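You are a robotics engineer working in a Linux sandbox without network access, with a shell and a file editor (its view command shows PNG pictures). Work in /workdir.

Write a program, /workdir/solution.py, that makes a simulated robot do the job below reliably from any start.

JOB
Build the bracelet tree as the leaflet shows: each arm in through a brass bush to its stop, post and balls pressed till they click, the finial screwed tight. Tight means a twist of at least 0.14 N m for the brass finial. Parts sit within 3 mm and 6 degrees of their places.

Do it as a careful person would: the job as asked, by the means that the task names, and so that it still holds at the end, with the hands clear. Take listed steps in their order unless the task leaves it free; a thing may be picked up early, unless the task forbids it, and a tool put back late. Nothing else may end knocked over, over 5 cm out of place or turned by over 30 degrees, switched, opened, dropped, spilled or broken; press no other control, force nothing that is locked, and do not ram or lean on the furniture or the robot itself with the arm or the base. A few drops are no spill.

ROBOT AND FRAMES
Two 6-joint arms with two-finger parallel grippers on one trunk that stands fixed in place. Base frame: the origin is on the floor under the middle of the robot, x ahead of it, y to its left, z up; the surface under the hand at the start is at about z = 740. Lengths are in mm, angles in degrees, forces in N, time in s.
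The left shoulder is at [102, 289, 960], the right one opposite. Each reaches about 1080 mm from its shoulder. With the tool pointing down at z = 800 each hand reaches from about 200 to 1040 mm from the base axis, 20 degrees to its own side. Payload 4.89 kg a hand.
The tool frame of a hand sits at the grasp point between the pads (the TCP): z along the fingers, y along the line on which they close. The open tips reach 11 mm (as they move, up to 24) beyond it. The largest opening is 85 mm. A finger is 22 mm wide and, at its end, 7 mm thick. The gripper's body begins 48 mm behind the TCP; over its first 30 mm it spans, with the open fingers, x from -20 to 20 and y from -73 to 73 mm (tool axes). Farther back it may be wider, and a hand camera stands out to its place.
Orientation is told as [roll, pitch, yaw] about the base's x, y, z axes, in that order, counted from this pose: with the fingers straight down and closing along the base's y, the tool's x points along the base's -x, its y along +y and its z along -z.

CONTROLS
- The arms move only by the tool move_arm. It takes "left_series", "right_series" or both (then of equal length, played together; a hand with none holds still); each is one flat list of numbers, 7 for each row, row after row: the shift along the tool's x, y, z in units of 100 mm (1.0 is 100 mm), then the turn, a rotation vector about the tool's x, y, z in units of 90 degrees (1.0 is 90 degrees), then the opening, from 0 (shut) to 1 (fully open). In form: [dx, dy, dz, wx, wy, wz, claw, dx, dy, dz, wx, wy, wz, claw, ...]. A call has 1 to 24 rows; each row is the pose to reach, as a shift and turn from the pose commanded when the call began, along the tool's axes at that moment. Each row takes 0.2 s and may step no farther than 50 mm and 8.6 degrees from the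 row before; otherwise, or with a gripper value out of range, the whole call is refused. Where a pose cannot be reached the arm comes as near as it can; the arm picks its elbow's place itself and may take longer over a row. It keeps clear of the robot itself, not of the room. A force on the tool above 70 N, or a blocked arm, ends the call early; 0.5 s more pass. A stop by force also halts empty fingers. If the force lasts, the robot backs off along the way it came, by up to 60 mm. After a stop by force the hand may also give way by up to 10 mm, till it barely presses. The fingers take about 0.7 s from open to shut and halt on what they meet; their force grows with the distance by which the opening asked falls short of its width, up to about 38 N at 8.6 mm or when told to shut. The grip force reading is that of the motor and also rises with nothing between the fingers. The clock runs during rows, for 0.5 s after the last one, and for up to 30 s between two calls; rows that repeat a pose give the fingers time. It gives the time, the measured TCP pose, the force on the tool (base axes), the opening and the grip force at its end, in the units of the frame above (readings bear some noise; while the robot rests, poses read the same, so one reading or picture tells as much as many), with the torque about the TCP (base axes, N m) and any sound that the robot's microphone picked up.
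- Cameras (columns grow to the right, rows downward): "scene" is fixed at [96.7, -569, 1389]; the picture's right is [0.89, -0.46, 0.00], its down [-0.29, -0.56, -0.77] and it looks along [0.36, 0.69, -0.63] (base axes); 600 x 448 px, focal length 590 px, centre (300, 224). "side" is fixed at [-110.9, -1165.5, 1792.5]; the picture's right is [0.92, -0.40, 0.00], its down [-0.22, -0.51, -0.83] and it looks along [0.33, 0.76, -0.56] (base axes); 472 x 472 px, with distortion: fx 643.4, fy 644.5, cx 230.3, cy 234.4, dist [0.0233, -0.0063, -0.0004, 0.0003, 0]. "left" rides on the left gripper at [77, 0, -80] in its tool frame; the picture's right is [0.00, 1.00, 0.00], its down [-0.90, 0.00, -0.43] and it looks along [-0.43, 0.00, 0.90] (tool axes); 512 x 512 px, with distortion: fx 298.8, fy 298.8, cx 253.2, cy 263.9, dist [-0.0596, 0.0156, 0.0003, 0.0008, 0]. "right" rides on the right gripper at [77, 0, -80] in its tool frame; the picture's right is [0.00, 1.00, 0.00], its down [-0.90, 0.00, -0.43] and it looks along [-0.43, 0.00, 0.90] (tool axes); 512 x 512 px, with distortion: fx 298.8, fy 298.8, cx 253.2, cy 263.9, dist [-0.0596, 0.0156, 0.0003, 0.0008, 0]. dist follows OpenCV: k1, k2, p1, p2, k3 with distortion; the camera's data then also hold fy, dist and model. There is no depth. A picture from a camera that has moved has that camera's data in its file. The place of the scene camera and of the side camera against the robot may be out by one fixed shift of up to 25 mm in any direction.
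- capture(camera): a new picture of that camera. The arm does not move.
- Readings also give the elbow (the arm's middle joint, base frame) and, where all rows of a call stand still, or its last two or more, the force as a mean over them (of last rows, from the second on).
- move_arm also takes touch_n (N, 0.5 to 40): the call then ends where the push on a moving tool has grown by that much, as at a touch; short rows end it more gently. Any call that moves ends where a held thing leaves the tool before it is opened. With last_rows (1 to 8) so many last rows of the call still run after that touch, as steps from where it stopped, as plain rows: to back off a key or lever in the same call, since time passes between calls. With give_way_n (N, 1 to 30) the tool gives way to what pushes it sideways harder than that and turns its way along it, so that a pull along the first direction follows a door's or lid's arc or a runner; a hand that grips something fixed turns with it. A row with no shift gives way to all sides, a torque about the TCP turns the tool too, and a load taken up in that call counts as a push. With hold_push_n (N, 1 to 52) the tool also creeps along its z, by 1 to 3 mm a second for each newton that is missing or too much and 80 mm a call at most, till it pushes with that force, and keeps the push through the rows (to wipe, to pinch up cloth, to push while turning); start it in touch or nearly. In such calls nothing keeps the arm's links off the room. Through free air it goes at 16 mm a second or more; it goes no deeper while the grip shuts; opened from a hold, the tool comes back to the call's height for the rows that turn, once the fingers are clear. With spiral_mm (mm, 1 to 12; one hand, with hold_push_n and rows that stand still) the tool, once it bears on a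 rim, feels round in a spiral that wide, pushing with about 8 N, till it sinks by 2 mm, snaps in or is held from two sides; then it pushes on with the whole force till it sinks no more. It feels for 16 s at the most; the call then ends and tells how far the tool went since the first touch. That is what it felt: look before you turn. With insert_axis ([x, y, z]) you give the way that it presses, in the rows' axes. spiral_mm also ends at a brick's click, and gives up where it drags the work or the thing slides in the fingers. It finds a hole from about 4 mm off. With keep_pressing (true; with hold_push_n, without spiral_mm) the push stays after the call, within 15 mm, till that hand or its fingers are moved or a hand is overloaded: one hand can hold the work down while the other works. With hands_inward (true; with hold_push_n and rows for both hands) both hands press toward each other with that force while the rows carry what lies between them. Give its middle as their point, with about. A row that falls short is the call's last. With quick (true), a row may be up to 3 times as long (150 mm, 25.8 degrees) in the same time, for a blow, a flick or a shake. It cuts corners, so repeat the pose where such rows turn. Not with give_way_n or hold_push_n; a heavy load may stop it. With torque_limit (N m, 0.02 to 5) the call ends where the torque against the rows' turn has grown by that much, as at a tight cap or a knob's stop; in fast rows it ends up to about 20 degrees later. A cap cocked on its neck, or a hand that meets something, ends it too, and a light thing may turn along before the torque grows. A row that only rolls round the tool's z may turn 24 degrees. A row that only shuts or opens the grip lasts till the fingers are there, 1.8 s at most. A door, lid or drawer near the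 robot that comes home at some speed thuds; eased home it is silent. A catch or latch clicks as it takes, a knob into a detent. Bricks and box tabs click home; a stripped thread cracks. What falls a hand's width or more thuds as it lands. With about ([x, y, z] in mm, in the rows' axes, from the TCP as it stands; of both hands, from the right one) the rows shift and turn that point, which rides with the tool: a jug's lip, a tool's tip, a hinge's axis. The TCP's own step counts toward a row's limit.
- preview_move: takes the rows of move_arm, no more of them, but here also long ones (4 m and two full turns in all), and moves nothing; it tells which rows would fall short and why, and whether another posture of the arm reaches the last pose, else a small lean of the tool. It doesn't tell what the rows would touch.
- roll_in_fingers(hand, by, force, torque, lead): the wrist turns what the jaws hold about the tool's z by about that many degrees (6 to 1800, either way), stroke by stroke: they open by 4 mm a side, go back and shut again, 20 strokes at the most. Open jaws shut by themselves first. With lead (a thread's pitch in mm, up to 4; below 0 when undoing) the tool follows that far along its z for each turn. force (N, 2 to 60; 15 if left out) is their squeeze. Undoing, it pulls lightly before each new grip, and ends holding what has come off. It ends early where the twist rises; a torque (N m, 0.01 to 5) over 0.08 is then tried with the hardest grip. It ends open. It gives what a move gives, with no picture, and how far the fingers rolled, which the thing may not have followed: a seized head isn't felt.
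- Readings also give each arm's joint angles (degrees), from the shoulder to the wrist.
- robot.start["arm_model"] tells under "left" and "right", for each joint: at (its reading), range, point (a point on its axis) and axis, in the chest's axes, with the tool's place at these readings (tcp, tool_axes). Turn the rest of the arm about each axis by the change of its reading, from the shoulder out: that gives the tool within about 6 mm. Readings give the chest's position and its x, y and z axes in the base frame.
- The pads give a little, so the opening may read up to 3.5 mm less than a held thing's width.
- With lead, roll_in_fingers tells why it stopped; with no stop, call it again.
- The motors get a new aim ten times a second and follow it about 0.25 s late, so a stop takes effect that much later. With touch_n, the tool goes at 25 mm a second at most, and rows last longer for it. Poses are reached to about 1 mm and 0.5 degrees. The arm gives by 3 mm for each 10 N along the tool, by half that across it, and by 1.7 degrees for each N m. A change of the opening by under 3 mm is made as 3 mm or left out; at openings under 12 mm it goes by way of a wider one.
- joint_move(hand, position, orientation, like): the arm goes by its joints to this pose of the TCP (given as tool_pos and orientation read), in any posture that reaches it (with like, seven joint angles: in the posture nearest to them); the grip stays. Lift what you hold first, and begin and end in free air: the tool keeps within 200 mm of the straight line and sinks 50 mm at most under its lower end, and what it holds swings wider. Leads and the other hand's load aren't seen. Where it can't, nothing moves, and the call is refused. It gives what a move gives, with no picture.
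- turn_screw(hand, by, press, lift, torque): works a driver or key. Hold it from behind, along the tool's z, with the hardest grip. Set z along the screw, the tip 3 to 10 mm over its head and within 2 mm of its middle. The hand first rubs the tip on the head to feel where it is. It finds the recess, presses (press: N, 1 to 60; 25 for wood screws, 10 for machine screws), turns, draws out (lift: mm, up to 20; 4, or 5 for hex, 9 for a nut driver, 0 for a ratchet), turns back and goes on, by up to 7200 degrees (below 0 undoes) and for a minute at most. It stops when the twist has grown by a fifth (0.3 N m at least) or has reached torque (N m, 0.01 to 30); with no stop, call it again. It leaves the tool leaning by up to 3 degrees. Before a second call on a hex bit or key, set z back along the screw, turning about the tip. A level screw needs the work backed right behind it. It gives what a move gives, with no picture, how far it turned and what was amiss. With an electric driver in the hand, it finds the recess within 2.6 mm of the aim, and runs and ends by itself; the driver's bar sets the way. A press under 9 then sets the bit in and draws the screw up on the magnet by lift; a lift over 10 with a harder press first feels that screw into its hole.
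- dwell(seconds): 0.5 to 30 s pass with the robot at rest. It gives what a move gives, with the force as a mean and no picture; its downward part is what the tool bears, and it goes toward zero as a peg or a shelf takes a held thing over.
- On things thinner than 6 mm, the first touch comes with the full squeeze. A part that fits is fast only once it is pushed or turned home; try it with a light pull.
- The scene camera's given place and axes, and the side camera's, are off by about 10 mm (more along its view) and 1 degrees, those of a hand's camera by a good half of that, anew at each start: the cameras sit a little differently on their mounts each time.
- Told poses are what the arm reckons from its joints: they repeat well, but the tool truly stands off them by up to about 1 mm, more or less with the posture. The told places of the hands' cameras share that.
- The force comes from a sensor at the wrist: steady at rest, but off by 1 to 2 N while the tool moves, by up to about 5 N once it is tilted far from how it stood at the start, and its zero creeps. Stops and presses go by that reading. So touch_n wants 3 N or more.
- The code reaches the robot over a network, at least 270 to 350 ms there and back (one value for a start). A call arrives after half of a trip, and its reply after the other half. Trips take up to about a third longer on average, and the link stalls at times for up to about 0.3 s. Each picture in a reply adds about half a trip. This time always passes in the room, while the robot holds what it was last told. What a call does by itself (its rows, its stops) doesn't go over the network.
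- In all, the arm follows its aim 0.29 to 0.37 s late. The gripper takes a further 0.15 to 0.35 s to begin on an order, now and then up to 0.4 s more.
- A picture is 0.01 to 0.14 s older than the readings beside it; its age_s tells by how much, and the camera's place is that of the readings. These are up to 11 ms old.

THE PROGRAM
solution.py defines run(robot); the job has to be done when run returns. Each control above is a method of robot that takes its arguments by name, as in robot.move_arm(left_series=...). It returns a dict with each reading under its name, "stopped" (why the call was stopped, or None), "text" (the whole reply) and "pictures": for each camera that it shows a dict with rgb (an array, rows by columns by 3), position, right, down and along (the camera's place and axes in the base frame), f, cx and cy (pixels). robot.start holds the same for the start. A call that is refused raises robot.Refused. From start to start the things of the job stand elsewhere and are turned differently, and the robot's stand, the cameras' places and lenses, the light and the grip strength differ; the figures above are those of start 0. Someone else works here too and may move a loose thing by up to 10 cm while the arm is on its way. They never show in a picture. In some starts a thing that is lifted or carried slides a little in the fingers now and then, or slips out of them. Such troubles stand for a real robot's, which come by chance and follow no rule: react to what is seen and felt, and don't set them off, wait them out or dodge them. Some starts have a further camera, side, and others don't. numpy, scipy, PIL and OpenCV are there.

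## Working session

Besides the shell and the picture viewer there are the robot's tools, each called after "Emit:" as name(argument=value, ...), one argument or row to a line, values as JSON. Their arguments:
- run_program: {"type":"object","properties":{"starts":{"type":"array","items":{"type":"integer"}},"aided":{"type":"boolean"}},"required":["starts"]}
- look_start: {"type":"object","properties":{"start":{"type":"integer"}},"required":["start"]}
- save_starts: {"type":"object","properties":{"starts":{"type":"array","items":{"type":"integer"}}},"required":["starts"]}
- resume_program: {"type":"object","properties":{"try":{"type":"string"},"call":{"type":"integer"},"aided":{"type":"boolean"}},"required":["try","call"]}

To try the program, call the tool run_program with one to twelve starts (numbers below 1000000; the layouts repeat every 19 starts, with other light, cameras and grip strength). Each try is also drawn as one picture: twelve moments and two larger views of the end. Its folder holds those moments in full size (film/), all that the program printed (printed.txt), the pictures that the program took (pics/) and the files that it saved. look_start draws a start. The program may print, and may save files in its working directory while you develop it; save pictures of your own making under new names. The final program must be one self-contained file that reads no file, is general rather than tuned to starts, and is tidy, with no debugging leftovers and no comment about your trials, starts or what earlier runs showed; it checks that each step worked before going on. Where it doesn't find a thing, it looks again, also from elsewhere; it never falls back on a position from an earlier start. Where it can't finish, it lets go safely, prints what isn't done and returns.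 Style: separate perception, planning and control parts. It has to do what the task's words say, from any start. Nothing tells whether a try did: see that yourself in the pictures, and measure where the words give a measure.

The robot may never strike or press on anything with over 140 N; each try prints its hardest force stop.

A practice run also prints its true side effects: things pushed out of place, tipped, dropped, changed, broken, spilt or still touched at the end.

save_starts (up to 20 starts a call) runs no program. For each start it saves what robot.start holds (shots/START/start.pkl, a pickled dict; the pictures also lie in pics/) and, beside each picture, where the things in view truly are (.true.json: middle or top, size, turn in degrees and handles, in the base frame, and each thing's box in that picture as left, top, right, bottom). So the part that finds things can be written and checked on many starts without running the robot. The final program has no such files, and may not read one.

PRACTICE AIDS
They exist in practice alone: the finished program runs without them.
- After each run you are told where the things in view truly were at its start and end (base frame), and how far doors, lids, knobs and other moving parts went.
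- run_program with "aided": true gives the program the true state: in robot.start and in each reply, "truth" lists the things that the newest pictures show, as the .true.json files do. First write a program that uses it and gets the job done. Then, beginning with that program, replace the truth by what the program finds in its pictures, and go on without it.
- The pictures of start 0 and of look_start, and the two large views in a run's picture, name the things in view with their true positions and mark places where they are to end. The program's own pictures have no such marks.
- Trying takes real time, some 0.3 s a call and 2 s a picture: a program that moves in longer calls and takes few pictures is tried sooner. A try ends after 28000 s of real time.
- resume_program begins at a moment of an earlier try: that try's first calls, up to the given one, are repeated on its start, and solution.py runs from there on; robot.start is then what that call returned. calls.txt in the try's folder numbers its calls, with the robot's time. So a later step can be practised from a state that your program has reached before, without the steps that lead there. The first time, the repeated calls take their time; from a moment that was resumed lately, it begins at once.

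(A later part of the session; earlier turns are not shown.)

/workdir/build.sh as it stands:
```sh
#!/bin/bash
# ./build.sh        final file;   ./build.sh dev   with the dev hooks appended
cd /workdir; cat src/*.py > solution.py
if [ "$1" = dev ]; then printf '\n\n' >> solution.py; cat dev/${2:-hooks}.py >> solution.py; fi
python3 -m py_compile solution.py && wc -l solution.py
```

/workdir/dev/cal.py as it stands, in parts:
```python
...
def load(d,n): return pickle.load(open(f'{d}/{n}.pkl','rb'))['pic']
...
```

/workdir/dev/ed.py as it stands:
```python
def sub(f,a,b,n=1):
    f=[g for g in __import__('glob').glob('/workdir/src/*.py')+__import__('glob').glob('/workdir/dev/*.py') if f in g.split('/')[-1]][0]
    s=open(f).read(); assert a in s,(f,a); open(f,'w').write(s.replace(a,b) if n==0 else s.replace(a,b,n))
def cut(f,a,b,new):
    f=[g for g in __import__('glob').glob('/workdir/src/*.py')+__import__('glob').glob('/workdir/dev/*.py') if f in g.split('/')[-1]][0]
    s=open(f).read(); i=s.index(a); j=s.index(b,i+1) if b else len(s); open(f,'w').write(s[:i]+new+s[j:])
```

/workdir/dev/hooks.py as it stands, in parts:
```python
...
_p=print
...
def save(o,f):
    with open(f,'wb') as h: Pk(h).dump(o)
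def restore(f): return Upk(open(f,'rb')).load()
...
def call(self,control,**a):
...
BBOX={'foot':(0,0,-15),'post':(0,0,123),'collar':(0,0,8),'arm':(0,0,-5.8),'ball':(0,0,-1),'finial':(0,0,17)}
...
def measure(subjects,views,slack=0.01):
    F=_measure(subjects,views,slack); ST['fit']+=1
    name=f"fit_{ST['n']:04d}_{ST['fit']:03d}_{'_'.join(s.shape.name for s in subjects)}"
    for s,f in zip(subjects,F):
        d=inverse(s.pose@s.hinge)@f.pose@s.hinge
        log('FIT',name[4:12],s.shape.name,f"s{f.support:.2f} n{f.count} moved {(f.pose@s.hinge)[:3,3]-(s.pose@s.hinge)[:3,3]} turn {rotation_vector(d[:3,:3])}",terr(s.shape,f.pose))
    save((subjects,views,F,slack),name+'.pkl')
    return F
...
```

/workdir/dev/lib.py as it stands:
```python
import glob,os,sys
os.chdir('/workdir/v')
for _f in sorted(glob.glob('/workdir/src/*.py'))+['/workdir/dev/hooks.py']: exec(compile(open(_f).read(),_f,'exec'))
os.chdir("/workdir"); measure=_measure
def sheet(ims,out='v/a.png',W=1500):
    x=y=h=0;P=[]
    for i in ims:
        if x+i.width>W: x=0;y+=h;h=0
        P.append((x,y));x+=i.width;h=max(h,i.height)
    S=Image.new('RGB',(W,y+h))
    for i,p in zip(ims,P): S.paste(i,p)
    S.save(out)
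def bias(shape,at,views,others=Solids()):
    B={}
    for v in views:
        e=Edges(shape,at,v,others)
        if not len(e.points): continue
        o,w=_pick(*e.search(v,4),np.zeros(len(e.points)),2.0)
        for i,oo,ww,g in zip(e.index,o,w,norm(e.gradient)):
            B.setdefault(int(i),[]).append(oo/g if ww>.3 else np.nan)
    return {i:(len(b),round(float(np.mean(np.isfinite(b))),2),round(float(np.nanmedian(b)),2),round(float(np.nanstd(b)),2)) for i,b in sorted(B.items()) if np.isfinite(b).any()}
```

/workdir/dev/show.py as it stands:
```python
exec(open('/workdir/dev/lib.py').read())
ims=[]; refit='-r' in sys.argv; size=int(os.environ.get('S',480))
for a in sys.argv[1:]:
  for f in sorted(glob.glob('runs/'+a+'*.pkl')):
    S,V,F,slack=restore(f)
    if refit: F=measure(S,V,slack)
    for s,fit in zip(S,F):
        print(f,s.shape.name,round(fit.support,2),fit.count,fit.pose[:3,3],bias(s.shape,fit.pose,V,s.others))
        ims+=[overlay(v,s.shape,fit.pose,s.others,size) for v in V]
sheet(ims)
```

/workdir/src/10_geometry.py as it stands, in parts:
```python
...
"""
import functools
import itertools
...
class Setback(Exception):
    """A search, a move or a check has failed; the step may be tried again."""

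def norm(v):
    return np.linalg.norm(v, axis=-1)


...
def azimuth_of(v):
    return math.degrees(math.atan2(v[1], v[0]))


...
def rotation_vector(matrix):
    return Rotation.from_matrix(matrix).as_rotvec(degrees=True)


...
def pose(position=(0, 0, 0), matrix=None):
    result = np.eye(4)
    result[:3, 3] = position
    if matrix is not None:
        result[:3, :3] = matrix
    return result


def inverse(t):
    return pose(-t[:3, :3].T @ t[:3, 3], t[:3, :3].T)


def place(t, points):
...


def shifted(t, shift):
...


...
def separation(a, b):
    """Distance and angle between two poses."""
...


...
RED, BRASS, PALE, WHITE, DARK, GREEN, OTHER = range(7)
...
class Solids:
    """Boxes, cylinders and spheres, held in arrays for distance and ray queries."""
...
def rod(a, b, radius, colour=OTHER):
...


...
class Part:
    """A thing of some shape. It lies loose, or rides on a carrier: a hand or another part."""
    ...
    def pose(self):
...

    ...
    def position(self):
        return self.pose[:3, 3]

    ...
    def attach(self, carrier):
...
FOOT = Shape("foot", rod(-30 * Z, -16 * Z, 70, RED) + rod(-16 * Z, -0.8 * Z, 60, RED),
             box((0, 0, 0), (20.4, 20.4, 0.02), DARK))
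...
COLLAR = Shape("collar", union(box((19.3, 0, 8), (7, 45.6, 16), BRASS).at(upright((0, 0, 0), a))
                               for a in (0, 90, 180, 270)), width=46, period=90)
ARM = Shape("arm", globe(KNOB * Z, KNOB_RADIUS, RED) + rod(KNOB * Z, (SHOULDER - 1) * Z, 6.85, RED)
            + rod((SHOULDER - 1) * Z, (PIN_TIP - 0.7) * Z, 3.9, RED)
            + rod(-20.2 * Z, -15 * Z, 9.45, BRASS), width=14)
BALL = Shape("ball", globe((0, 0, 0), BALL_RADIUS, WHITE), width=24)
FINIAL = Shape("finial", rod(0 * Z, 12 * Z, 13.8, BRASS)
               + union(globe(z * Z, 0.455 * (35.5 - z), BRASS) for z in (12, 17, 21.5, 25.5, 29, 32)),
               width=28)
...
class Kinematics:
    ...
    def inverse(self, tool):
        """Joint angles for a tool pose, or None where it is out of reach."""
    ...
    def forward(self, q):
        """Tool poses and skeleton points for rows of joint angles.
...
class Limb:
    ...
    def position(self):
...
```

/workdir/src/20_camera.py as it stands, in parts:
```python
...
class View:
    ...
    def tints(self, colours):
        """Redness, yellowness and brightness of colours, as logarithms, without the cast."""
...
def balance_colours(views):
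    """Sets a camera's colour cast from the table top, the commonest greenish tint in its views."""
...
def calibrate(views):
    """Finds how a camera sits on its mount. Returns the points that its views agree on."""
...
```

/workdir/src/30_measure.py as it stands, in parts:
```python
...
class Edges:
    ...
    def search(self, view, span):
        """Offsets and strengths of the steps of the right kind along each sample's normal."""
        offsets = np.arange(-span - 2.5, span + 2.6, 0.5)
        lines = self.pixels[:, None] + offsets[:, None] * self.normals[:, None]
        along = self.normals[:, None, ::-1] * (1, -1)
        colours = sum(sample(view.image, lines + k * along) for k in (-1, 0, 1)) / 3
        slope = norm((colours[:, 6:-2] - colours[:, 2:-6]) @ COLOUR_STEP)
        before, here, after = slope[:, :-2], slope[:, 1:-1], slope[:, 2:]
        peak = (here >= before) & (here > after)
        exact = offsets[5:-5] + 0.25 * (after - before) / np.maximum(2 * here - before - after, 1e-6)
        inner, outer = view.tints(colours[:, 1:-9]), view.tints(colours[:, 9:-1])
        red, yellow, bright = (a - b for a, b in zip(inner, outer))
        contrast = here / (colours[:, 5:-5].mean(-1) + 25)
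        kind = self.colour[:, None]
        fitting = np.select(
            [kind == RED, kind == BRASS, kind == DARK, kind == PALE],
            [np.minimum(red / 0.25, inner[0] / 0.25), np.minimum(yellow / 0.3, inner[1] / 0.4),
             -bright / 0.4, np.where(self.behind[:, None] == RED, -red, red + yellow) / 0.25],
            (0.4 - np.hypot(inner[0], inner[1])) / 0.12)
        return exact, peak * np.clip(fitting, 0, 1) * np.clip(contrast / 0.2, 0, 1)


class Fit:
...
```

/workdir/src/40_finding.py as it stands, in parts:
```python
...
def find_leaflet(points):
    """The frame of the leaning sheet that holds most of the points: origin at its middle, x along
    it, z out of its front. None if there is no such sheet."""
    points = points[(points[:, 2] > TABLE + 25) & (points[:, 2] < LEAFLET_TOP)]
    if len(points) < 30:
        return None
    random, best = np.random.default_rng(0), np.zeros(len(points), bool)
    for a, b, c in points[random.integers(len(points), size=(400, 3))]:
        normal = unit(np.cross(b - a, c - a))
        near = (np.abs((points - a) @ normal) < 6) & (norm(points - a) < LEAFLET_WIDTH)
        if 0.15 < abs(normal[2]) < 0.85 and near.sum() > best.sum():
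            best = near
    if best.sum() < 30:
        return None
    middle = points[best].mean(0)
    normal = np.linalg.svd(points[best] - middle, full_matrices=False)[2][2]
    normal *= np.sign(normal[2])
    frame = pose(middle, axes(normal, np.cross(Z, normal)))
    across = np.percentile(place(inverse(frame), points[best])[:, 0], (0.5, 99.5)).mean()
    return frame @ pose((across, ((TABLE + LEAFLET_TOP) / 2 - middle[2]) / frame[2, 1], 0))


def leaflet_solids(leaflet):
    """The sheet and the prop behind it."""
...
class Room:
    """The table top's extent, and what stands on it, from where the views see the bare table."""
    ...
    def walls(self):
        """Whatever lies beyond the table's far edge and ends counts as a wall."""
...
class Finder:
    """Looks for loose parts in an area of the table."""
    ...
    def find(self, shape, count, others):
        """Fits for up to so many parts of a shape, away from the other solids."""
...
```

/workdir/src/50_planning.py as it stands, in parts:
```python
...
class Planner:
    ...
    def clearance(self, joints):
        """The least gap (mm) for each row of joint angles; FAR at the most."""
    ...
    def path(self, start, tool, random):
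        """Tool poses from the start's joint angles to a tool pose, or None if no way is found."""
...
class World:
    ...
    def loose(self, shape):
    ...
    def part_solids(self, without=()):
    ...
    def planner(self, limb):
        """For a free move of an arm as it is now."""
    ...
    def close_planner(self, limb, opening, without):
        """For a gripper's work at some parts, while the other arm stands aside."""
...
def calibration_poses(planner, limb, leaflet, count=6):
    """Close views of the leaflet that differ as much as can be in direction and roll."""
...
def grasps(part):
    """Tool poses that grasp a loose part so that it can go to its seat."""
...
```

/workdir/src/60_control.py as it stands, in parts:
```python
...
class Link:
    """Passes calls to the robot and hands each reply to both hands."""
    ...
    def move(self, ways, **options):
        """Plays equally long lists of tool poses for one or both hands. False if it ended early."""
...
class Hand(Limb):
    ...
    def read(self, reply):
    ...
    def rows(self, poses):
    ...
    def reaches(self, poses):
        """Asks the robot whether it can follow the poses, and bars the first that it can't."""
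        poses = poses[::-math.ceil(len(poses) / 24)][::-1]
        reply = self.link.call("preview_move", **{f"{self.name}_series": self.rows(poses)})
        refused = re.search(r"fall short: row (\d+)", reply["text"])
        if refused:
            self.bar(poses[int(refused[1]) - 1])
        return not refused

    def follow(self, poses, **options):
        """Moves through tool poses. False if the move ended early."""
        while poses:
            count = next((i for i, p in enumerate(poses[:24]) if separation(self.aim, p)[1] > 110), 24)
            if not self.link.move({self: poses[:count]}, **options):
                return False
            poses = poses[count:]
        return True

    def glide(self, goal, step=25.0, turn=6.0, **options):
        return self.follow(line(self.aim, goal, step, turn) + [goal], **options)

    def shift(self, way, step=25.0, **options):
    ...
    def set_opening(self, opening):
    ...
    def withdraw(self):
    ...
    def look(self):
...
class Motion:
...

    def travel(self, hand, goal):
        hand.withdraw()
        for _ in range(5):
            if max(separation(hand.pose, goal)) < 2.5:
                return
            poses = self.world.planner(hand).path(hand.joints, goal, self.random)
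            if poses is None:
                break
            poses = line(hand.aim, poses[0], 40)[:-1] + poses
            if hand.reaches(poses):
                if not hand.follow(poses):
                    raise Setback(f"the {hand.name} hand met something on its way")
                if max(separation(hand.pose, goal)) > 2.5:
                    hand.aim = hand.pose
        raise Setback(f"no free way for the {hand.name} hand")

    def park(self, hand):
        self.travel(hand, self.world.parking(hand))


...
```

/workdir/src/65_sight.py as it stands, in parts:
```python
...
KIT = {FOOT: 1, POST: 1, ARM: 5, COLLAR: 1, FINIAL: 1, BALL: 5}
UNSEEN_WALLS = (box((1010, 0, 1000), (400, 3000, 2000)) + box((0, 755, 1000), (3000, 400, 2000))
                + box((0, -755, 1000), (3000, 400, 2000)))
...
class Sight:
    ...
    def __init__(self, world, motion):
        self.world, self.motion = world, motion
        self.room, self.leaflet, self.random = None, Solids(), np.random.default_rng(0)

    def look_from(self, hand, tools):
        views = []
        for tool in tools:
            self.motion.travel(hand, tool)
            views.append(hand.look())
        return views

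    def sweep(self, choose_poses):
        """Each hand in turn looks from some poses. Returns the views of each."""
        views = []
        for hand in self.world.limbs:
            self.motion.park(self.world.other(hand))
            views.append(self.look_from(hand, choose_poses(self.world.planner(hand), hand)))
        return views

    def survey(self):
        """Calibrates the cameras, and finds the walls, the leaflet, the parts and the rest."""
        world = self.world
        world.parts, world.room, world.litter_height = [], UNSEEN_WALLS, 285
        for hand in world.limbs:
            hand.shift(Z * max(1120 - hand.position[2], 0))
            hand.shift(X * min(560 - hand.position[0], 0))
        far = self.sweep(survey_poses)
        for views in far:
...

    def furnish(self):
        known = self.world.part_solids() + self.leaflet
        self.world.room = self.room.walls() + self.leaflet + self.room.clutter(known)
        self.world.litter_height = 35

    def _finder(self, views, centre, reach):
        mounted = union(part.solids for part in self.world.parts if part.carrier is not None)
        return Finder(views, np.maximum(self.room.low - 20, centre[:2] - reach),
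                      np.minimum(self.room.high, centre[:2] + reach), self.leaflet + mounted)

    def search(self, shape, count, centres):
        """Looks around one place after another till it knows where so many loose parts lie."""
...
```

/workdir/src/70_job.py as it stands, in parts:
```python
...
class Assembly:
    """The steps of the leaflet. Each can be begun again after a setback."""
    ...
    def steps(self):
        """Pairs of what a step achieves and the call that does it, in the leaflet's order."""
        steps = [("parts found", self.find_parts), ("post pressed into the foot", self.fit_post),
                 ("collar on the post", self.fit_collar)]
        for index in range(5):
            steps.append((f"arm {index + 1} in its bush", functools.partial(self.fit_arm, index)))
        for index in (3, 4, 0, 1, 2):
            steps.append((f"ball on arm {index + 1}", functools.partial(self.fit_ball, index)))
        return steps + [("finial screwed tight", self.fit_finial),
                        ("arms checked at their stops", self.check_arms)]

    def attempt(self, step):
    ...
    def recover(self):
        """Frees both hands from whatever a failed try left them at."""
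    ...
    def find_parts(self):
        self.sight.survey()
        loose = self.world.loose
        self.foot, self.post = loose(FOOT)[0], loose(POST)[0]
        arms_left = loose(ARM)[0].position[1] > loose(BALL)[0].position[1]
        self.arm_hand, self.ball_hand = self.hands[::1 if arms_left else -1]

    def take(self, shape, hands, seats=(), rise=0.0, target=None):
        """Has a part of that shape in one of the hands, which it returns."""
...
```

```bash
cd /workdir && cat > /tmp/e.py <<'E'
exec(open('/workdir/dev/ed.py').read())
cut('30_','        inner, outer = view.tints','        return exact, peak','''        inner, outer = view.tints(colours[:, 1:-9]), view.tints(colours[:, 9:-1])
        red, yellow, bright = (a - b for a, b in zip(inner, outer))
        gold, gold_outside = (y - 0.5 * np.maximum(r, 0) for r, y, _ in (inner, outer))
        contrast = here / (colours[:, 5:-5].mean(-1) + 25)
        kind = self.colour[:, None]
        fitting = np.select(
            [kind == RED, kind == BRASS, kind == DARK, kind == PALE],
            [np.minimum(red / np.maximum(0.6 * inner[0], 0.25), inner[0] / 0.25),
             np.minimum((gold - gold_outside) / np.maximum(0.75 * gold, 0.28), gold / 0.3),
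             -bright / 0.4, np.where(self.behind[:, None] == RED, -red, red + yellow) / 0.25],
            (0.4 - np.hypot(inner[0], inner[1])) / 0.12)
''')
sub('10_','rod(0 * Z, 12 * Z, 13.8, BRASS)','rod(0 * Z, 12 * Z, 14.2, BRASS)')
E
python3 /tmp/e.py; cat > /tmp/a.py <<'E'
exec(open('/workdir/dev/lib.py').read())
for f in sorted(glob.glob('runs/018_start12/fit_*')+glob.glob('runs/018_start15/fit_*')):
    S,V,F,slack=restore(f)
    if len(V)==1 and S[0].shape not in (FINIAL,COLLAR): continue
    N=measure(S,V,slack)
    rel=lambda F:(inverse(F[0].pose) if len(F)>1 else np.eye(4))@F[-1].pose@S[-1].hinge
    d=inverse(rel(F))@rel(N)
    print(f[14:],' '.join(f'{a.support:.2f}>{b.support:.2f}' for a,b in zip(F,N)),d[:3,3],rotation_vector(d[:3,:3]),[round(float(norm(v.nudge)),1) for v in V])
E
python3 /tmp/a.py;  S=420 python3 dev/show.py 018_start12/fit_0875 018_start12/fit_08[45]*finial -r | cut -c1-300
```

```text
12/fit_0119_002_foot_post.pkl 0.73>0.73 0.73>0.73 [-0.01  0.    0.  ] [ 0.01  0.01 -0.  ] [1.2, 1.4, 1.1]
12/fit_0147_003_collar.pkl 0.97>0.97 [ 0. -0. -0.] [-0.  0.  0.] [0.0]
12/fit_0168_004_post_collar.pkl 0.75>0.75 0.82>0.86 [-0.01 -0.01  0.01] [ 0.02 -0.01  0.03] [1.1, 0.5, 0.9]
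12/fit_0239_007_post_arm.pkl 0.91>0.92 0.92>0.93 [-0.01  0.   -0.02] [0.   0.02 0.  ] [0.3, 0.8, 0.6]
12/fit_0292_009_post_arm.pkl 0.86>0.89 0.92>0.92 [-0.01  0.   -0.01] [0.   0.04 0.  ] [0.3, 0.9, 0.8]
12/fit_0351_011_post_arm.pkl 0.87>0.87 0.94>0.93 [-0.    0.01  0.  ] [ 0.   -0.01  0.01] [0.3, 0.4, 0.5]
12/fit_0427_014_post_arm.pkl 0.82>0.85 0.97>0.96 [-0.05 -0.02  0.01] [-0.01  0.06 -0.  ] [0.4, 0.8, 0.9]
12/fit_0481_016_post_arm.pkl 0.82>0.83 0.86>0.87 [-0.03 -0.04 -0.05] [-0.01  0.01  0.  ] [0.3, 0.9, 0.8]
12/fit_0539_019_arm.pkl 0.93>0.93 [-0.   -0.01  0.  ] [ 0.03 -0.01 -0.  ] [0.0, 0.0]
12/fit_0605_023_arm.pkl 0.87>0.87 [-0.   -0.01 -0.  ] [ 0.02 -0.02  0.  ] [0.0, 0.0]
12/fit_0687_028_arm.pkl 0.92>0.92 [-0. -0. -0.] [ 0. -0. -0.] [0.0, 0.0]
12/fit_0751_032_arm.pkl 0.91>0.91 [ 0. -0. -0.] [0.   0.01 0.  ] [0.0, 0.0]
12/fit_0812_036_arm.pkl 0.78>0.77 [ 0.01 -0.01 -0.  ] [-0.01 -0.02 -0.  ] [0.0, 0.0]
12/fit_0853_038_finial.pkl 0.92>0.94 [ 0.73 -0.24 -1.34] [ 0. -0. -0.] [0.0]
12/fit_0875_039_post_finial.pkl 0.71>0.71 0.65>0.78 [-2.03 -0.46 -0.01] [ 0.53  1.11 -0.06] [1.0, 0.5, 0.4]
15/fit_0122_002_foot_post.pkl 0.72>0.72 0.80>0.81 [-0.01 -0.    0.  ] [-0.01  0.    0.01] [1.1, 0.9, 1.0]
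15/fit_0152_003_collar.pkl 0.78>0.78 [-0.01 -0.01 -0.02] [-0.    0.    0.02] [0.0]
runs/018_start12/fit_0875_039_post_finial.pkl post 0.71 400 [497.66 -51.2  770.19] {0: (188, 0.76, -0.17, 0.7), 2: (63, 0.7, -0.37, 0.51), 3: (31, 0.94, -0.01, 0.24), 6: (32, 0.94, 0.1, 0.23), 9: (32, 0.94, 0.12, 0.18), 11: (12, 0.75, 0.11, 0.28), 12: (8, 1.0, 0.09, 0.13), 15: (30, 0.93, 0.09, 0.21)
runs/018_start12/fit_0875_039_post_finial.pkl finial 0.78 114 [ 499.35  -52.46 1049.63] {0: (55, 0.87, 0.01, 0.36), 1: (9, 0.56, 0.58, 0.37), 2: (9, 0.78, 0.26, 0.36), 3: (9, 0.89, 0.13, 0.19), 4: (9, 0.89, 0.15, 0.28), 5: (11, 0.73, -0.01, 0.14), 6: (10, 0.7, -0.26, 0.11)}
runs/018_start12/fit_0853_038_finial.pkl finial 0.94 65 [ 493.   -452.8   747.29] {0: (65, 0.95, -0.1, 0.27)}
```

```bash
cd /workdir && cat > /tmp/e.py <<'E'
exec(open('/workdir/dev/ed.py').read())
sub('10_','''def norm(v):''','''class Blocked(Setback):
    """No free way leads to a pose."""


def norm(v):''')
sub('60_','''        poses = poses[::-math.ceil(len(poses) / 24)][::-1]
''','')
cut('60_','    def follow(self','    def glide(','''    def legs(self, poses):
        """Splits tool poses into runs that fit one call, each to be played before the next."""
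        while poses:
            count = next((i for i, p in enumerate(poses[:24]) if separation(self.aim, p)[1] > 110), 24)
            yield poses[:count]
            poses = poses[count:]

    def follow(self, poses, **options):
        """Moves through tool poses. False if the move ended early."""
        return all(self.link.move({self: leg}, **options) for leg in self.legs(poses))

''')
cut('60_','    def travel(self','    def park(','''    def travel(self, hand, goal):
        hand.withdraw()
        for _ in range(6):
            if max(separation(hand.pose, goal)) < 2.5:
                return
            poses = self.world.planner(hand).path(hand.joints, goal, self.random)
            if poses is None:
                break
            hand.aim = hand.pose
            for leg in itertools.takewhile(hand.reaches, hand.legs(poses)):
                if not hand.follow(leg):
                    raise Setback(f"the {hand.name} hand met something on its way")
        raise Blocked(f"no free way for the {hand.name} hand")

''')
cut('65_','    def look_from(','    def sweep(','''    def look_from(self, hand, tools):
        """Views from those of the tool poses that a way leads to."""
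        views = []
        for tool in tools:
            with contextlib.suppress(Blocked):
                self.motion.travel(hand, tool)
                views.append(hand.look())
        return views

''')
sub('10_','import functools','import contextlib\nimport functools')
cut('65_','    def survey(self)','    def furnish(','''    def survey_room(self):
        """From high up, calibrates the cameras roughly and finds the walls, foot and leaflet."""
        world = self.world
        world.room, world.litter_height = UNSEEN_WALLS, 285
        for hand in world.limbs:
            hand.shift(Z * max(1120 - hand.position[2], 0))
            hand.shift(X * min(560 - hand.position[0], 0))
        self.far_views = self.sweep(survey_poses)
        for views in self.far_views:
            balance_colours(views)
        points = np.concatenate([calibrate(views) for views in self.far_views])
        room = self.room = Room(sum(self.far_views, []))
        foot = Finder(room.views, room.low, room.high, Solids()).find(FOOT, 1, Solids())
        if not foot:
            raise Setback("the foot isn't seen")
        self.centre = foot[0].pose[:3, 3]
        self.leaflet = find_leaflet(points[norm(points - self.centre) < 560])
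        world.room, world.litter_height = room.walls() + leaflet_solids(self.leaflet), 230

    def survey_parts(self):
        """Calibrates the cameras closely on the leaflet, and finds the parts and what else stands
        on the table."""
        world, leaflet = self.world, self.leaflet
        near_views = self.sweep(lambda planner, hand: calibration_poses(planner, hand, leaflet))
        points = np.concatenate([calibrate(a + b) for a, b in zip(self.far_views, near_views)])
        self.leaflet = find_leaflet(points[norm(points - leaflet[:3, 3]) < 320])
        self.room, world.parts = Room(sum(self.far_views + near_views, [])), []
        finder = self._finder(self.room.views, self.centre, 680)
        for shape, count in KIT.items():
            fits = finder.find(shape, count, world.part_solids())
            world.parts += [Part(shape, fit.pose) for fit in fits]
        self.furnish()
        for shape, count in KIT.items():
            if len(world.loose(shape)) < count:
                self.search(shape, count, [part.position for part in world.parts])
                self.furnish()

''')
sub('65_','''        self.room, self.leaflet, self.random = None, Solids(), np.random.default_rng(0)
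''','''        self.room = self.leaflet = self.centre = self.far_views = None
        self.random = np.random.default_rng(0)
''')
cut('65_','        known = self.world.part_solids() + self.leaflet','        self.world.litter_height = 35','''        leaflet = leaflet_solids(self.leaflet)
        clutter = self.room.clutter(self.world.part_solids() + leaflet)
        self.world.room = self.room.walls() + leaflet + clutter
''')
sub('65_','''                      np.minimum(self.room.high, centre[:2] + reach), self.leaflet + mounted)''','''                      np.minimum(self.room.high, centre[:2] + reach),
                      leaflet_solids(self.leaflet) + mounted)''')
sub('40_','''it, z out of its front. None if there is no such sheet."""''','''it, z out of its front."""''')
sub('40_','''    if len(points) < 30:
        return None
''','''    if len(points) < 30:
        raise Setback("the leaflet isn't seen")
''')
sub('40_','''    if best.sum() < 30:
        return None
''','''    if best.sum() < 30:
        raise Setback("the leaflet isn't seen")
''')
sub('70_','''        steps = [("parts found", self.find_parts), ("post pressed into the foot", self.fit_post),
                 ("collar on the post", self.fit_collar)]''','''        steps = [("room surveyed", self.sight.survey_room), ("parts found", self.find_parts),
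                 ("post pressed into the foot", self.fit_post), ("collar on the post", self.fit_collar)]''')
sub('70_','self.sight.survey()','self.sight.survey_parts()')
E
python3 /tmp/e.py
cat dev/hooks.py > dev/drop.py; cat >> dev/drop.py <<'E'
def tr(name):
    return [(t['centre'],t.get('yaw'),t.get('tilt')) for t in ST['truth'] if name in t['name'] and 'rest' not in t['name']]
def run(robot):
    ST['robot']=robot
    A=Assembly(robot); steps=A.steps()
    for k in (0,1): A.attempt(steps[k][1])
    save((A,2,ST['n']),f"ck_02_{ST['n']}.pkl")
    W=A.world
    for i,(shape,mode) in enumerate([(BALL,0),(BALL,0),(BALL,1),(BALL,1),(BALL,2),(FINIAL,np.random.randint(2)),(ARM,0),(ARM,1),(ARM,2),(COLLAR,1)]):
        try:
            hand=A.take(shape,[A.ball_hand] if shape is BALL else [A.arm_hand] if shape is ARM else A.hands)
            part=hand.load
            if mode:
                way=(A.foot.position-hand.position)*(1,1,0)*0.3*mode+Z*50*mode
                A.motion.travel(hand,shifted(hand.pose,way))
            p=part.position; hand.load=None; part.attach(None); W.parts.remove(part)
            hand.set_opening(85); A.link.call('dwell',seconds=3)
            r=A.link.call('capture',camera='scene')
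            v=hand.look(); T1=tr(shape.name)
            A.link.call('capture',camera='scene'); T2=tr(shape.name)
            T=T1+[t for t in T2 if t not in T1]
            T=[t for t in T if all(norm(np.array(t[0])-place(q.pose,BBOX[shape.name]))>5 for q in W.loose(shape))]
            _p(shape.name,'from',p.round(),'->',T)
            Image.fromarray(v.rgb).save(f'drop_{i}.png')
        except Setback as e:
            _p(shape.name,e); A.recover()
    for h in A.hands: A.motion.park(h)
E
./build.sh dev drop
```

```text
2268 solution.py
```

Emit:
run_program(
  starts=[0,7,9,15],
  aided=true,
)

```text
start 0: the program ran to its end; ended at 512 s after 308 calls; force stops 0; side effects: none; picture: runs/019_start0/film.png
truly, at the start (base frame, mm): weighted tree foot middle [568.0, 107.0, 755.0], turned 10.0 degrees; square collar middle [387.0, 165.0, 748.0], turned -68.0 degrees; cross arm middle [381.0, 460.0, 765.0], turned -94.0 degrees; cross arm middle [378.0, 418.0, 765.0], turned -94.0 degrees; cross arm middle [375.0, 377.0, 765.0], turned -94.0 degrees; cross arm middle [372.0, 336.0, 765.0], turned -94.0 degrees; cross arm middle [369.0, 293.0, 765.0], turned -94.0 degrees; tree post middle [355.0, -37.0, 755.0], turned -93.0 degrees; end ball middle [259.0, -121.0, 758.0], turned -99.0 degrees; end ball middle [249.0, -180.0, 758.0], turned -99.0 degrees; end ball middle [323.0, -131.0, 758.0], turned -99.0 degrees; end ball middle [313.0, -191.0, 758.0], turned -99.0 degrees; end ball middle [387.0, -142.0, 758.0], turned -99.0 degrees; brass finial middle [377.0, -201.0, 765.0], turned -99.0 degrees; arm rest board middle [381.0, 377.0, 752.0], turned -94.0 degrees; leaflet middle [767.0, 174.0, 873.0], turned -90.0 degrees
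truly, at the end (base frame, mm): weighted tree foot middle [568.0, 107.0, 755.0], turned 10.0 degrees; square collar middle [427.0, 147.0, 748.0], turned -67.0 degrees; cross arm middle [509.0, 242.0, 749.0], turned -103.0 degrees; cross arm middle [378.0, 420.0, 765.0], turned -94.0 degrees; cross arm middle [375.0, 378.0, 765.0], turned -94.0 degrees; cross arm middle [440.0, 274.0, 774.0], turned 82.0 degrees; cross arm middle [371.0, 294.0, 765.0], turned -94.0 degrees; tree post middle [355.0, -37.0, 755.0], turned -93.0 degrees; end ball middle [376.0, -91.0, 750.0], turned 75.0 degrees; end ball middle [564.0, 532.0, 750.0], turned -79.0 degrees; end ball middle [337.0, -199.0, 758.0], turned 155.0 degrees; end ball middle [874.0, -56.0, 750.0], turned 9.0 degrees; end ball middle [367.0, -67.0, 750.0], turned 113.0 degrees; brass finial middle [377.0, -202.0, 765.0], turned -78.0 degrees; orange plug middle [444.0, -546.0, 747.0], turned -90.0 degrees; blue plug middle [444.0, -498.0, 747.0], turned -90.0 degrees
ball from [ 387. -142.  831.] -> [([369.0, -69.0, 750.0], 112.0, 152)]
ball from [ 324. -131.  831.] -> [([334.0, -202.0, 759.0], 153.0, 137), ([369.0, -69.0, 750.0], 112.0, 152)]
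ball from [350. -52. 881.] -> [([381.0, -93.0, 750.0], 25.0, 120), ([334.0, -202.0, 759.0], 153.0, 138), ([369.0, -69.0, 750.0], 112.0, 152)]
ball from [ 388. -101.  881.] -> [([376.0, -91.0, 750.0], 75.0, 120), ([337.0, -199.0, 758.0], 155.0, 152), ([874.0, -56.0, 750.0], 9.0, 120), ([367.0, -67.0, 750.0], 113.0, 152)]
ball from [435.  -5. 931.] -> [([376.0, -91.0, 750.0], 75.0, 120), ([564.0, 532.0, 750.0], -79.0, 0), ([337.0, -199.0, 758.0], 155.0, 152), ([874.0, -56.0, 750.0], 9.0, 120), ([367.0, -67.0, 750.0], 113.0, 152)]
finial from [ 379. -201.  824.] -> [([377.0, -202.0, 765.0], -78.0, 0)]
arm from [378. 293. 840.] -> [([371.0, 294.0, 765.0], -94.0, 90)]
arm from [447. 265. 889.] -> [([440.0, 274.0, 774.0], 80.0, 92), ([371.0, 294.0, 765.0], -94.0, 90)]
arm from [517. 247. 939.] -> [([509.0, 242.0, 749.0], -103.0, 92), ([440.0, 274.0, 774.0], 81.0, 91), ([371.0, 294.0, 765.0], -94.0, 90)]
collar from [440. 150. 864.] -> [([427.0, 147.0, 748.0], -67.0, 0)]

start 7: the program ran to its end; ended at 533 s after 304 calls; force stops 0; side effects: none; picture: runs/019_start7/film.png
truly, at the start (base frame, mm): weighted tree foot middle [328.0, 72.0, 755.0], turned -57.0 degrees; square collar middle [488.0, 117.0, 748.0], turned 39.0 degrees; cross arm middle [417.0, 401.0, 765.0], turned -97.0 degrees; cross arm middle [412.0, 360.0, 765.0], turned -97.0 degrees; cross arm middle [407.0, 318.0, 765.0], turned -97.0 degrees; cross arm middle [402.0, 278.0, 765.0], turned -97.0 degrees; cross arm middle [397.0, 235.0, 765.0], turned -97.0 degrees; tree post middle [363.0, -99.0, 755.0], turned -94.0 degrees; end ball middle [421.0, -198.0, 758.0], turned -96.0 degrees; end ball middle [415.0, -257.0, 758.0], turned -96.0 degrees; end ball middle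 [486.0, -204.0, 758.0], turned -96.0 degrees; end ball middle [480.0, -264.0, 758.0], turned -96.0 degrees; end ball middle [550.0, -210.0, 758.0], turned -96.0 degrees; brass finial middle [544.0, -270.0, 765.0], turned -96.0 degrees; leaflet middle [738.0, 118.0, 873.0], turned -97.0 degrees; knob board middle [483.0, -234.0, 747.0], turned -96.0 degrees
truly, at the end (base frame, mm): weighted tree foot middle [328.0, 72.0, 755.0], turned -57.0 degrees; square collar middle [445.0, 106.0, 748.0], turned 36.0 degrees; cross arm middle [416.0, 400.0, 765.0], turned -97.0 degrees; cross arm middle [411.0, 359.0, 765.0], turned -97.0 degrees; cross arm middle [368.0, 195.0, 749.0], turned 44.0 degrees; cross arm middle [381.0, 170.0, 749.0], turned 74.0 degrees; cross arm middle [396.0, 233.0, 765.0], turned -97.0 degrees; tree post middle [363.0, -98.0, 755.0], turned -94.0 degrees; end ball middle [443.0, -136.0, 750.0], turned -45.0 degrees; end ball middle [360.0, -140.0, 750.0], turned -13.0 degrees; end ball middle [477.0, -194.0, 758.0], turned 73.0 degrees; end ball middle [198.0, -85.0, 750.0], turned -39.0 degrees; end ball middle [479.0, -146.0, 750.0], turned 60.0 degrees; brass finial middle [544.0, -269.0, 765.0], turned -106.0 degrees; blue lead middle [311.0, -540.0, 743.0]; blue plug middle [444.0, -598.0, 747.0], turned -90.0 degrees
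ball from [ 420. -197.  831.] -> [([454.0, -138.0, 750.0], -30.0, 180)]
ball from [ 485. -204.  831.] -> [([454.0, -138.0, 750.0], -30.0, 180), ([477.0, -194.0, 758.0], 73.0, 152)]
ball from [ 386. -158.  881.] -> [([454.0, -138.0, 750.0], -30.0, 180), ([360.0, -140.0, 750.0], -13.0, 152), ([477.0, -194.0, 758.0], 73.0, 152)]
ball from [ 484. -129.  881.] -> [([443.0, -136.0, 750.0], -45.0, 120), ([360.0, -140.0, 750.0], -13.0, 152), ([477.0, -194.0, 758.0], 73.0, 152), ([479.0, -146.0, 750.0], 60.0, 152)]
ball from [383. -65. 931.] -> [([443.0, -136.0, 750.0], -45.0, 120), ([360.0, -140.0, 750.0], -13.0, 152), ([477.0, -194.0, 758.0], 73.0, 152), ([198.0, -85.0, 750.0], -39.0, 180), ([479.0, -146.0, 750.0], 60.0, 152)]
finial from [ 547. -270.  820.] -> [([544.0, -269.0, 765.0], -106.0, 0)]
arm from [402. 235. 838.] -> [([396.0, 236.0, 765.0], -97.0, 90)]
arm from [394. 212. 890.] -> [([382.0, 153.0, 749.0], 79.0, 92), ([396.0, 234.0, 765.0], -97.0, 90)]
arm from [382. 166. 938.] -> [([363.0, 180.0, 749.0], -110.0, 92), ([380.0, 143.0, 749.0], -53.0, 92), ([396.0, 233.0, 765.0], -97.0, 90)]
collar from [438. 101. 864.] -> [([445.0, 106.0, 748.0], 36.0, 0)]

start 9: the program ran to its end; ended at 524 s after 316 calls; force stops 0; side effects: none; picture: runs/019_start9/film.png
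truly, at the start (base frame, mm): weighted tree foot middle [459.0, 75.0, 755.0], turned 156.0 degrees; square collar middle [267.0, -11.0, 748.0], turned 79.0 degrees; cross arm middle [412.0, 449.0, 765.0], turned -87.0 degrees; cross arm middle [414.0, 407.0, 765.0], turned -87.0 degrees; cross arm middle [417.0, 365.0, 765.0], turned -87.0 degrees; cross arm middle [419.0, 324.0, 765.0], turned -87.0 degrees; cross arm middle [421.0, 281.0, 765.0], turned -87.0 degrees; tree post middle [434.0, -93.0, 755.0], turned -92.0 degrees; end ball middle [312.0, -195.0, 758.0], turned -97.0 degrees; end ball middle [304.0, -255.0, 758.0], turned -97.0 degrees; end ball middle [376.0, -203.0, 758.0], turned -97.0 degrees; end ball middle [369.0, -262.0, 758.0], turned -97.0 degrees; end ball middle [441.0, -211.0, 758.0], turned -97.0 degrees; brass finial middle [433.0, -270.0, 765.0], turned -97.0 degrees; knob board middle [372.0, -233.0, 747.0], turned -97.0 degrees; arm rest board middle [423.0, 366.0, 752.0], turned -87.0 degrees
truly, at the end (base frame, mm): 
ball from [ 441. -212.  831.] -> [([440.0, -210.0, 758.0], -116.0, 0)]
ball from [ 376. -201.  832.] -> [([375.0, -203.0, 758.0], -83.0, 0), ([440.0, -210.0, 758.0], -116.0, 0)]
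ball from [ 352. -113.  882.] -> [([357.0, -365.0, 750.0], 177.0, 152), ([377.0, -203.0, 758.0], -82.0, 0), ([440.0, -210.0, 758.0], -116.0, 0)]
ball from [ 393. -160.  881.] -> [([357.0, -365.0, 750.0], 177.0, 152), ([377.0, -203.0, 758.0], -82.0, 0), ([429.0, -169.0, 752.0], -77.0, 94), ([440.0, -210.0, 758.0], -116.0, 0)]
ball from [392. -54. 930.] -> [([357.0, -365.0, 750.0], 177.0, 152), ([312.0, 302.0, 750.0], -25.0, 152), ([377.0, -203.0, 758.0], -82.0, 0), ([429.0, -169.0, 752.0], -77.0, 94), ([440.0, -210.0, 758.0], -116.0, 0)]
finial from [ 441. -166.  873.] -> [([425.0, -161.0, 757.0], 171.0, 0)]
arm from [426. 283. 839.] -> [([420.0, 281.0, 765.0], -87.0, 90)]
arm from [445. 249. 889.] -> [([459.0, 178.0, 749.0], 110.0, 92), ([420.0, 281.0, 765.0], -87.0, 90)]
arm from [465. 192. 939.] -> [([469.0, 244.0, 753.0], 87.0, 95), ([465.0, 162.0, 749.0], -74.0, 92), ([419.0, 281.0, 765.0], -87.0, 90)]
collar from [321.  16. 864.] -> []

start 15: the program ran to its end; ended at 443 s after 263 calls; force stops 0; side effects: none; picture: runs/019_start15/film.png
truly, at the start (base frame, mm): weighted tree foot middle [320.0, 30.0, 755.0], turned 18.0 degrees; square collar middle [549.0, -23.0, 748.0], turned -106.0 degrees; cross arm middle [365.0, 370.0, 765.0], turned -122.0 degrees; cross arm middle [343.0, 335.0, 765.0], turned -122.0 degrees; cross arm middle [320.0, 299.0, 765.0], turned -122.0 degrees; cross arm middle [299.0, 265.0, 765.0], turned -122.0 degrees; cross arm middle [276.0, 228.0, 765.0], turned -122.0 degrees; tree post middle [350.0, -118.0, 755.0], turned -94.0 degrees; end ball middle [254.0, -216.0, 758.0], turned -102.0 degrees; end ball middle [242.0, -275.0, 758.0], turned -102.0 degrees; end ball middle [317.0, -229.0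, 758.0], turned -102.0 degrees; end ball middle [305.0, -288.0, 758.0], turned -102.0 degrees; end ball middle [381.0, -243.0, 758.0], turned -102.0 degrees; brass finial middle [369.0, -301.0, 765.0], turned -102.0 degrees; leaflet middle [730.0, -58.0, 873.0], turned -79.0 degrees; knob board middle [311.0, -259.0, 747.0], turned -102.0 degrees
truly, at the end (base frame, mm): weighted tree foot middle [320.0, 30.0, 755.0], turned 18.0 degrees; square collar middle [484.0, -14.0, 748.0], turned -109.0 degrees; cross arm middle [365.0, 370.0, 765.0], turned -122.0 degrees; cross arm middle [343.0, 335.0, 765.0], turned -122.0 degrees; cross arm middle [320.0, 299.0, 765.0], turned -122.0 degrees; cross arm middle [299.0, 265.0, 765.0], turned -122.0 degrees; cross arm middle [276.0, 228.0, 765.0], turned -122.0 degrees; tree post middle [351.0, -113.0, 755.0], turned -93.0 degrees; end ball middle [286.0, -196.0, 758.0], turned 80.0 degrees; end ball middle [280.0, -173.0, 750.0], turned -137.0 degrees; end ball middle [356.0, -279.0, 759.0], turned -171.0 degrees; end ball middle [184.0, 33.0, 752.0], turned 157.0 degrees; end ball middle [325.0, -179.0, 750.0], turned -59.0 degrees; brass finial middle [378.0, -165.0, 750.0], turned -166.0 degrees; blue lead middle [311.0, -540.0, 743.0]; blue plug middle [444.0, -598.0, 747.0], turned -90.0 degrees
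ball from [ 255. -218.  831.] -> [([286.0, -195.0, 758.0], 77.0, 0)]
ball from [ 318. -230.  831.] -> [([286.0, -195.0, 758.0], 77.0, 0), ([356.0, -279.0, 759.0], -171.0, 97)]
ball from [ 361. -161.  882.] -> [([286.0, -195.0, 758.0], 77.0, 0), ([356.0, -279.0, 759.0], -171.0, 97), ([325.0, -179.0, 750.0], -59.0, 120)]
ball from [ 262. -182.  881.] -> [([286.0, -196.0, 758.0], 80.0, 0), ([280.0, -173.0, 750.0], -137.0, 120), ([356.0, -279.0, 759.0], -171.0, 97), ([325.0, -179.0, 750.0], -59.0, 120)]
ball from [309. -98. 932.] -> [([286.0, -196.0, 758.0], 80.0, 0), ([280.0, -173.0, 750.0], -137.0, 120), ([356.0, -279.0, 759.0], -171.0, 97), ([184.0, 33.0, 752.0], 157.0, 82), ([325.0, -179.0, 750.0], -59.0, 120)]
finial from [ 355. -203.  871.] -> [([378.0, -165.0, 750.0], -166.0, 122)]
arm the arm can't be grasped where it lies
arm the arm can't be grasped where it lies
arm the arm can't be grasped where it lies
collar from [482.  -4. 865.] -> [([484.0, -14.0, 748.0], -109.0, 0)]
```

```bash
cd /workdir && cat > /tmp/a.py <<'E'
exec(open('/workdir/dev/lib.py').read())
for s in (15,7):
  A,_,_=restore(glob.glob(f'runs/019_start{s}/ck_02*')[0]); W=A.world
  print(A.arm_hand.name, A.sight.room.low,A.sight.room.high)
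  for p in W.loose(ARM):
    h=A.arm_hand; pl=W.close_planner(h,29,[p]); g=grasps(p)[0]
    qs=np.array([h.kinematics.inverse(shifted(g,Z*z)) for z in (75,30,0)])
    print(p.position,round(azimuth_of(p.pose[:3,2])),qs[-1].round(),pl.clearance(qs))
E
python3 /tmp/a.py; python3 - <<'E'
import pickle,glob
d=pickle.load(open('/workdir/shots/0/start.pkl','rb'))
print(d['arm_model']['left']['range'])
E
```

```text
left [  185. -1085.] [900. 645.]
[370.6  366.25 767.08] -32 [-21.   0. 157. 157.  90. -53.] [45.   20.32  7.63]
[348.25 330.77 766.62] -32 [-14.  -2. 160. 157.  90. -47.] [45.   19.63  7.63]
[326.02 295.35 766.31] -32 [ -7.  -4. 161. 157.  90. -39.] [45.   19.6   6.38]
[304.53 260.91 765.84] -32 [  2.  -4. 161. 157.  90. -30.] [45.   18.92  6.49]
[281.57 224.51 765.6 ] -32 [ 12.  -3. 161. 158.  90. -20.] [45.   20.51  8.89]
left [  185. -1085.] [895. 645.]
[422.65 400.22 766.06] -7 [-21.   6. 151. 157.  90. -28.] [45.   19.93  7.77]
[402.96 233.51 764.83] -7 [  9.  10. 146. 156.  90.   2.] [45.   21.29  9.12]
[417.75 358.6  766.01] -7 [-14.   6. 151. 157.  90. -21.] [45.   19.92  7.65]
[412.81 316.98 765.38] -7 [ -6.   7. 150. 157.  90. -13.] [45.   19.41  6.41]
[408.02 276.6  764.29] -7 [  1.   8. 148. 157.  90.  -6.] [45.   18.47  6.69]
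[[-170.0, 170.0], [-95.0, 112.0], [0.0, 0.0], [2.0, 164.0], [-66.0, 273.0], [-170.0, 170.0], [-175.0, 175.0]]
```

```bash
cd /workdir && python3 - <<'E'
from PIL import Image
fs=[f'runs/019_start7/drop_{i}.png' for i in (0,1,3,4,8)]+['runs/019_start15/drop_5.png']
S=Image.new('RGB',(1536,1024))
for i,f in enumerate(fs): S.paste(Image.open(f).rotate(180),(i%3*512,i//3*512))
S.save('v/a.png')
E
```

```text
(no output)
```

View /workdir/v/a.png

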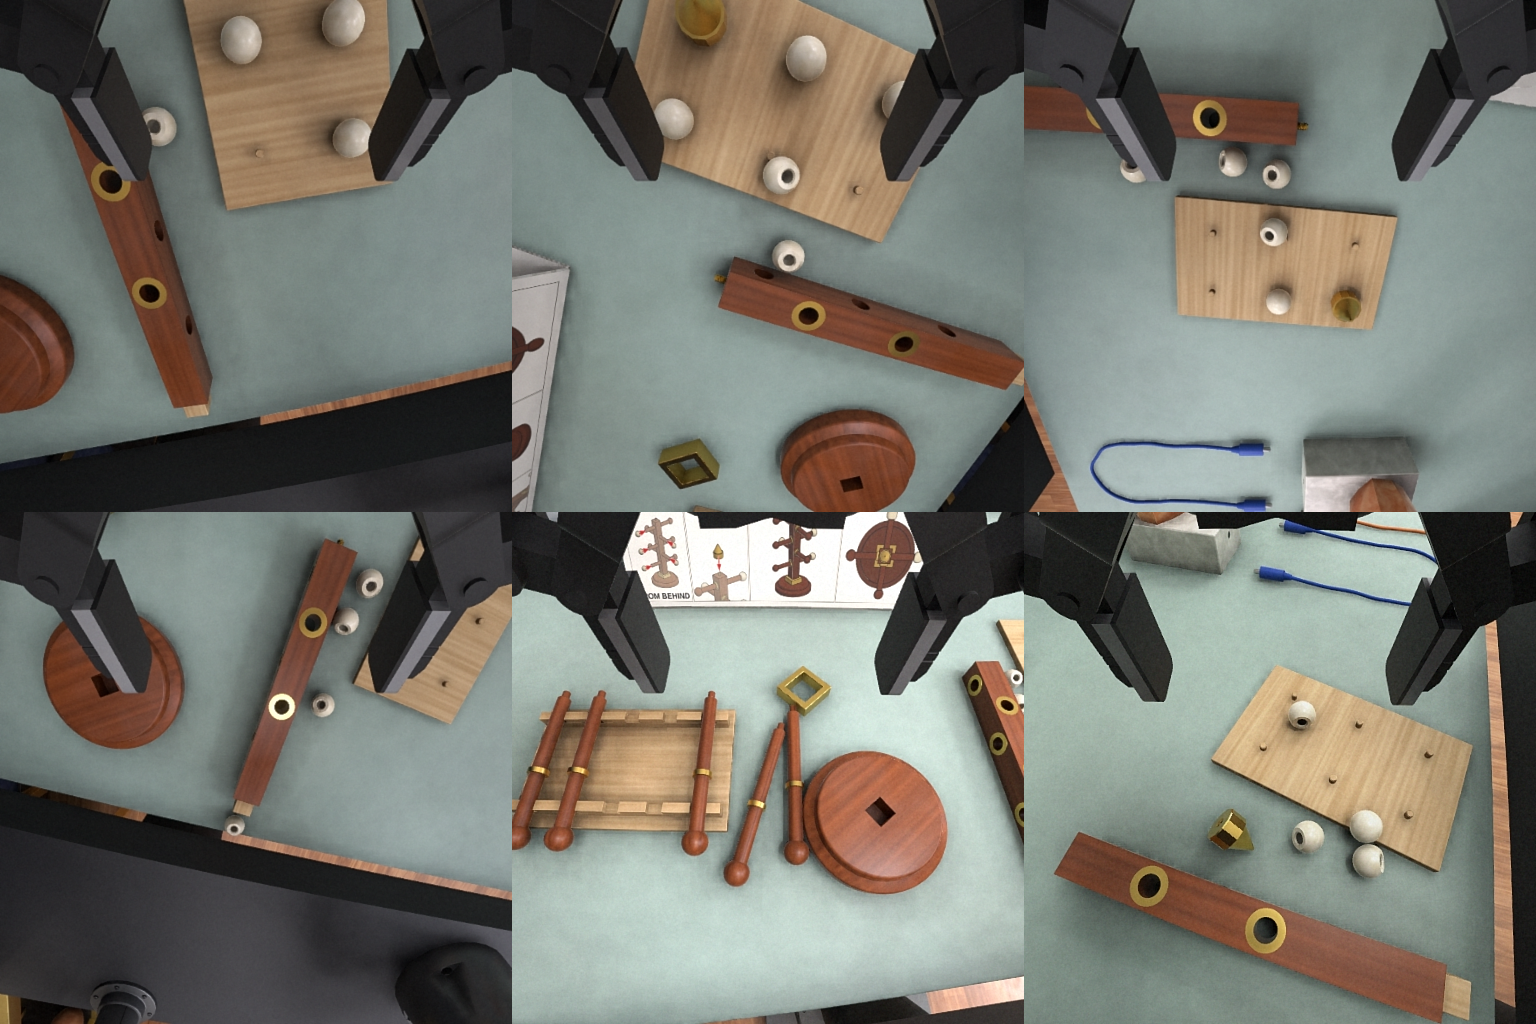

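```bash
cd /workdir && cat dev/hooks.py > dev/probe.py; cat >> dev/probe.py <<'E'
def run(robot):
    link=Link(robot); h=link.hands[0]; K=h.kinematics; rng=np.random.default_rng(1); out=[]
    for i in range(160):
        q=np.array([rng.uniform(-30,30),rng.uniform(-15,15),rng.uniform(150,163.5),0,rng.uniform(45,135),rng.uniform(-80,80)])
        q[3]=q[1]+q[2]+rng.uniform(-10,45)*(i%2)
        if i%2==0: q[4]=90
        qs=np.linspace(h.joints,q,25)[1:]
        T=K.forward(qs)[0]
        if T[-1][2,3]<750: continue
        r=link.call('preview_move',left_series=h.rows(list(T)))
        out.append((q,r['text']))
    pickle.dump(out,open('out.pkl','wb'))
E
./build.sh dev probe
```

```text
2253 solution.py
```

Emit:
run_program(
  starts=[15],
  aided=true,
)

```text
start 15: the program ran to its end; ended at 58 s after 153 calls; force stops 0; side effects: none; picture: runs/020_start15/film.png
truly, at the start (base frame, mm): weighted tree foot middle [320.0, 30.0, 755.0], turned 18.0 degrees; square collar middle [549.0, -23.0, 748.0], turned -106.0 degrees; cross arm middle [365.0, 370.0, 765.0], turned -122.0 degrees; cross arm middle [343.0, 335.0, 765.0], turned -122.0 degrees; cross arm middle [320.0, 299.0, 765.0], turned -122.0 degrees; cross arm middle [299.0, 265.0, 765.0], turned -122.0 degrees; cross arm middle [276.0, 228.0, 765.0], turned -122.0 degrees; tree post middle [350.0, -118.0, 755.0], turned -94.0 degrees; end ball middle [254.0, -216.0, 758.0], turned -102.0 degrees; end ball middle [242.0, -275.0, 758.0], turned -102.0 degrees; end ball middle [317.0, -229.0, 758.0], turned -102.0 degrees; end ball middle [305.0, -288.0, 758.0], turned -102.0 degrees; end ball middle [381.0, -243.0, 758.0], turned -102.0 degrees; brass finial middle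 [369.0, -301.0, 765.0], turned -102.0 degrees; leaflet middle [730.0, -58.0, 873.0], turned -79.0 degrees; knob board middle [311.0, -259.0, 747.0], turned -102.0 degrees
truly, at the end (base frame, mm): weighted tree foot middle [320.0, 30.0, 755.0], turned 18.0 degrees; square collar middle [549.0, -23.0, 748.0], turned -106.0 degrees; cross arm middle [365.0, 370.0, 765.0], turned -122.0 degrees; cross arm middle [343.0, 335.0, 765.0], turned -122.0 degrees; cross arm middle [320.0, 299.0, 765.0], turned -122.0 degrees; cross arm middle [299.0, 265.0, 765.0], turned -122.0 degrees; cross arm middle [276.0, 228.0, 765.0], turned -122.0 degrees; tree post middle [350.0, -118.0, 755.0], turned -94.0 degrees; end ball middle [254.0, -216.0, 758.0], turned -102.0 degrees; end ball middle [242.0, -275.0, 758.0], turned -102.0 degrees; end ball middle [317.0, -229.0, 758.0], turned -102.0 degrees; end ball middle [305.0, -288.0, 758.0], turned -102.0 degrees; end ball middle [381.0, -243.0, 758.0], turned -102.0 degrees; brass finial middle [369.0, -301.0, 765.0], turned -102.0 degrees; leaflet middle [730.0, -58.0, 873.0], turned -79.0 degrees; knob board middle [311.0, -259.0, 747.0], turned -102.0 degrees
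```

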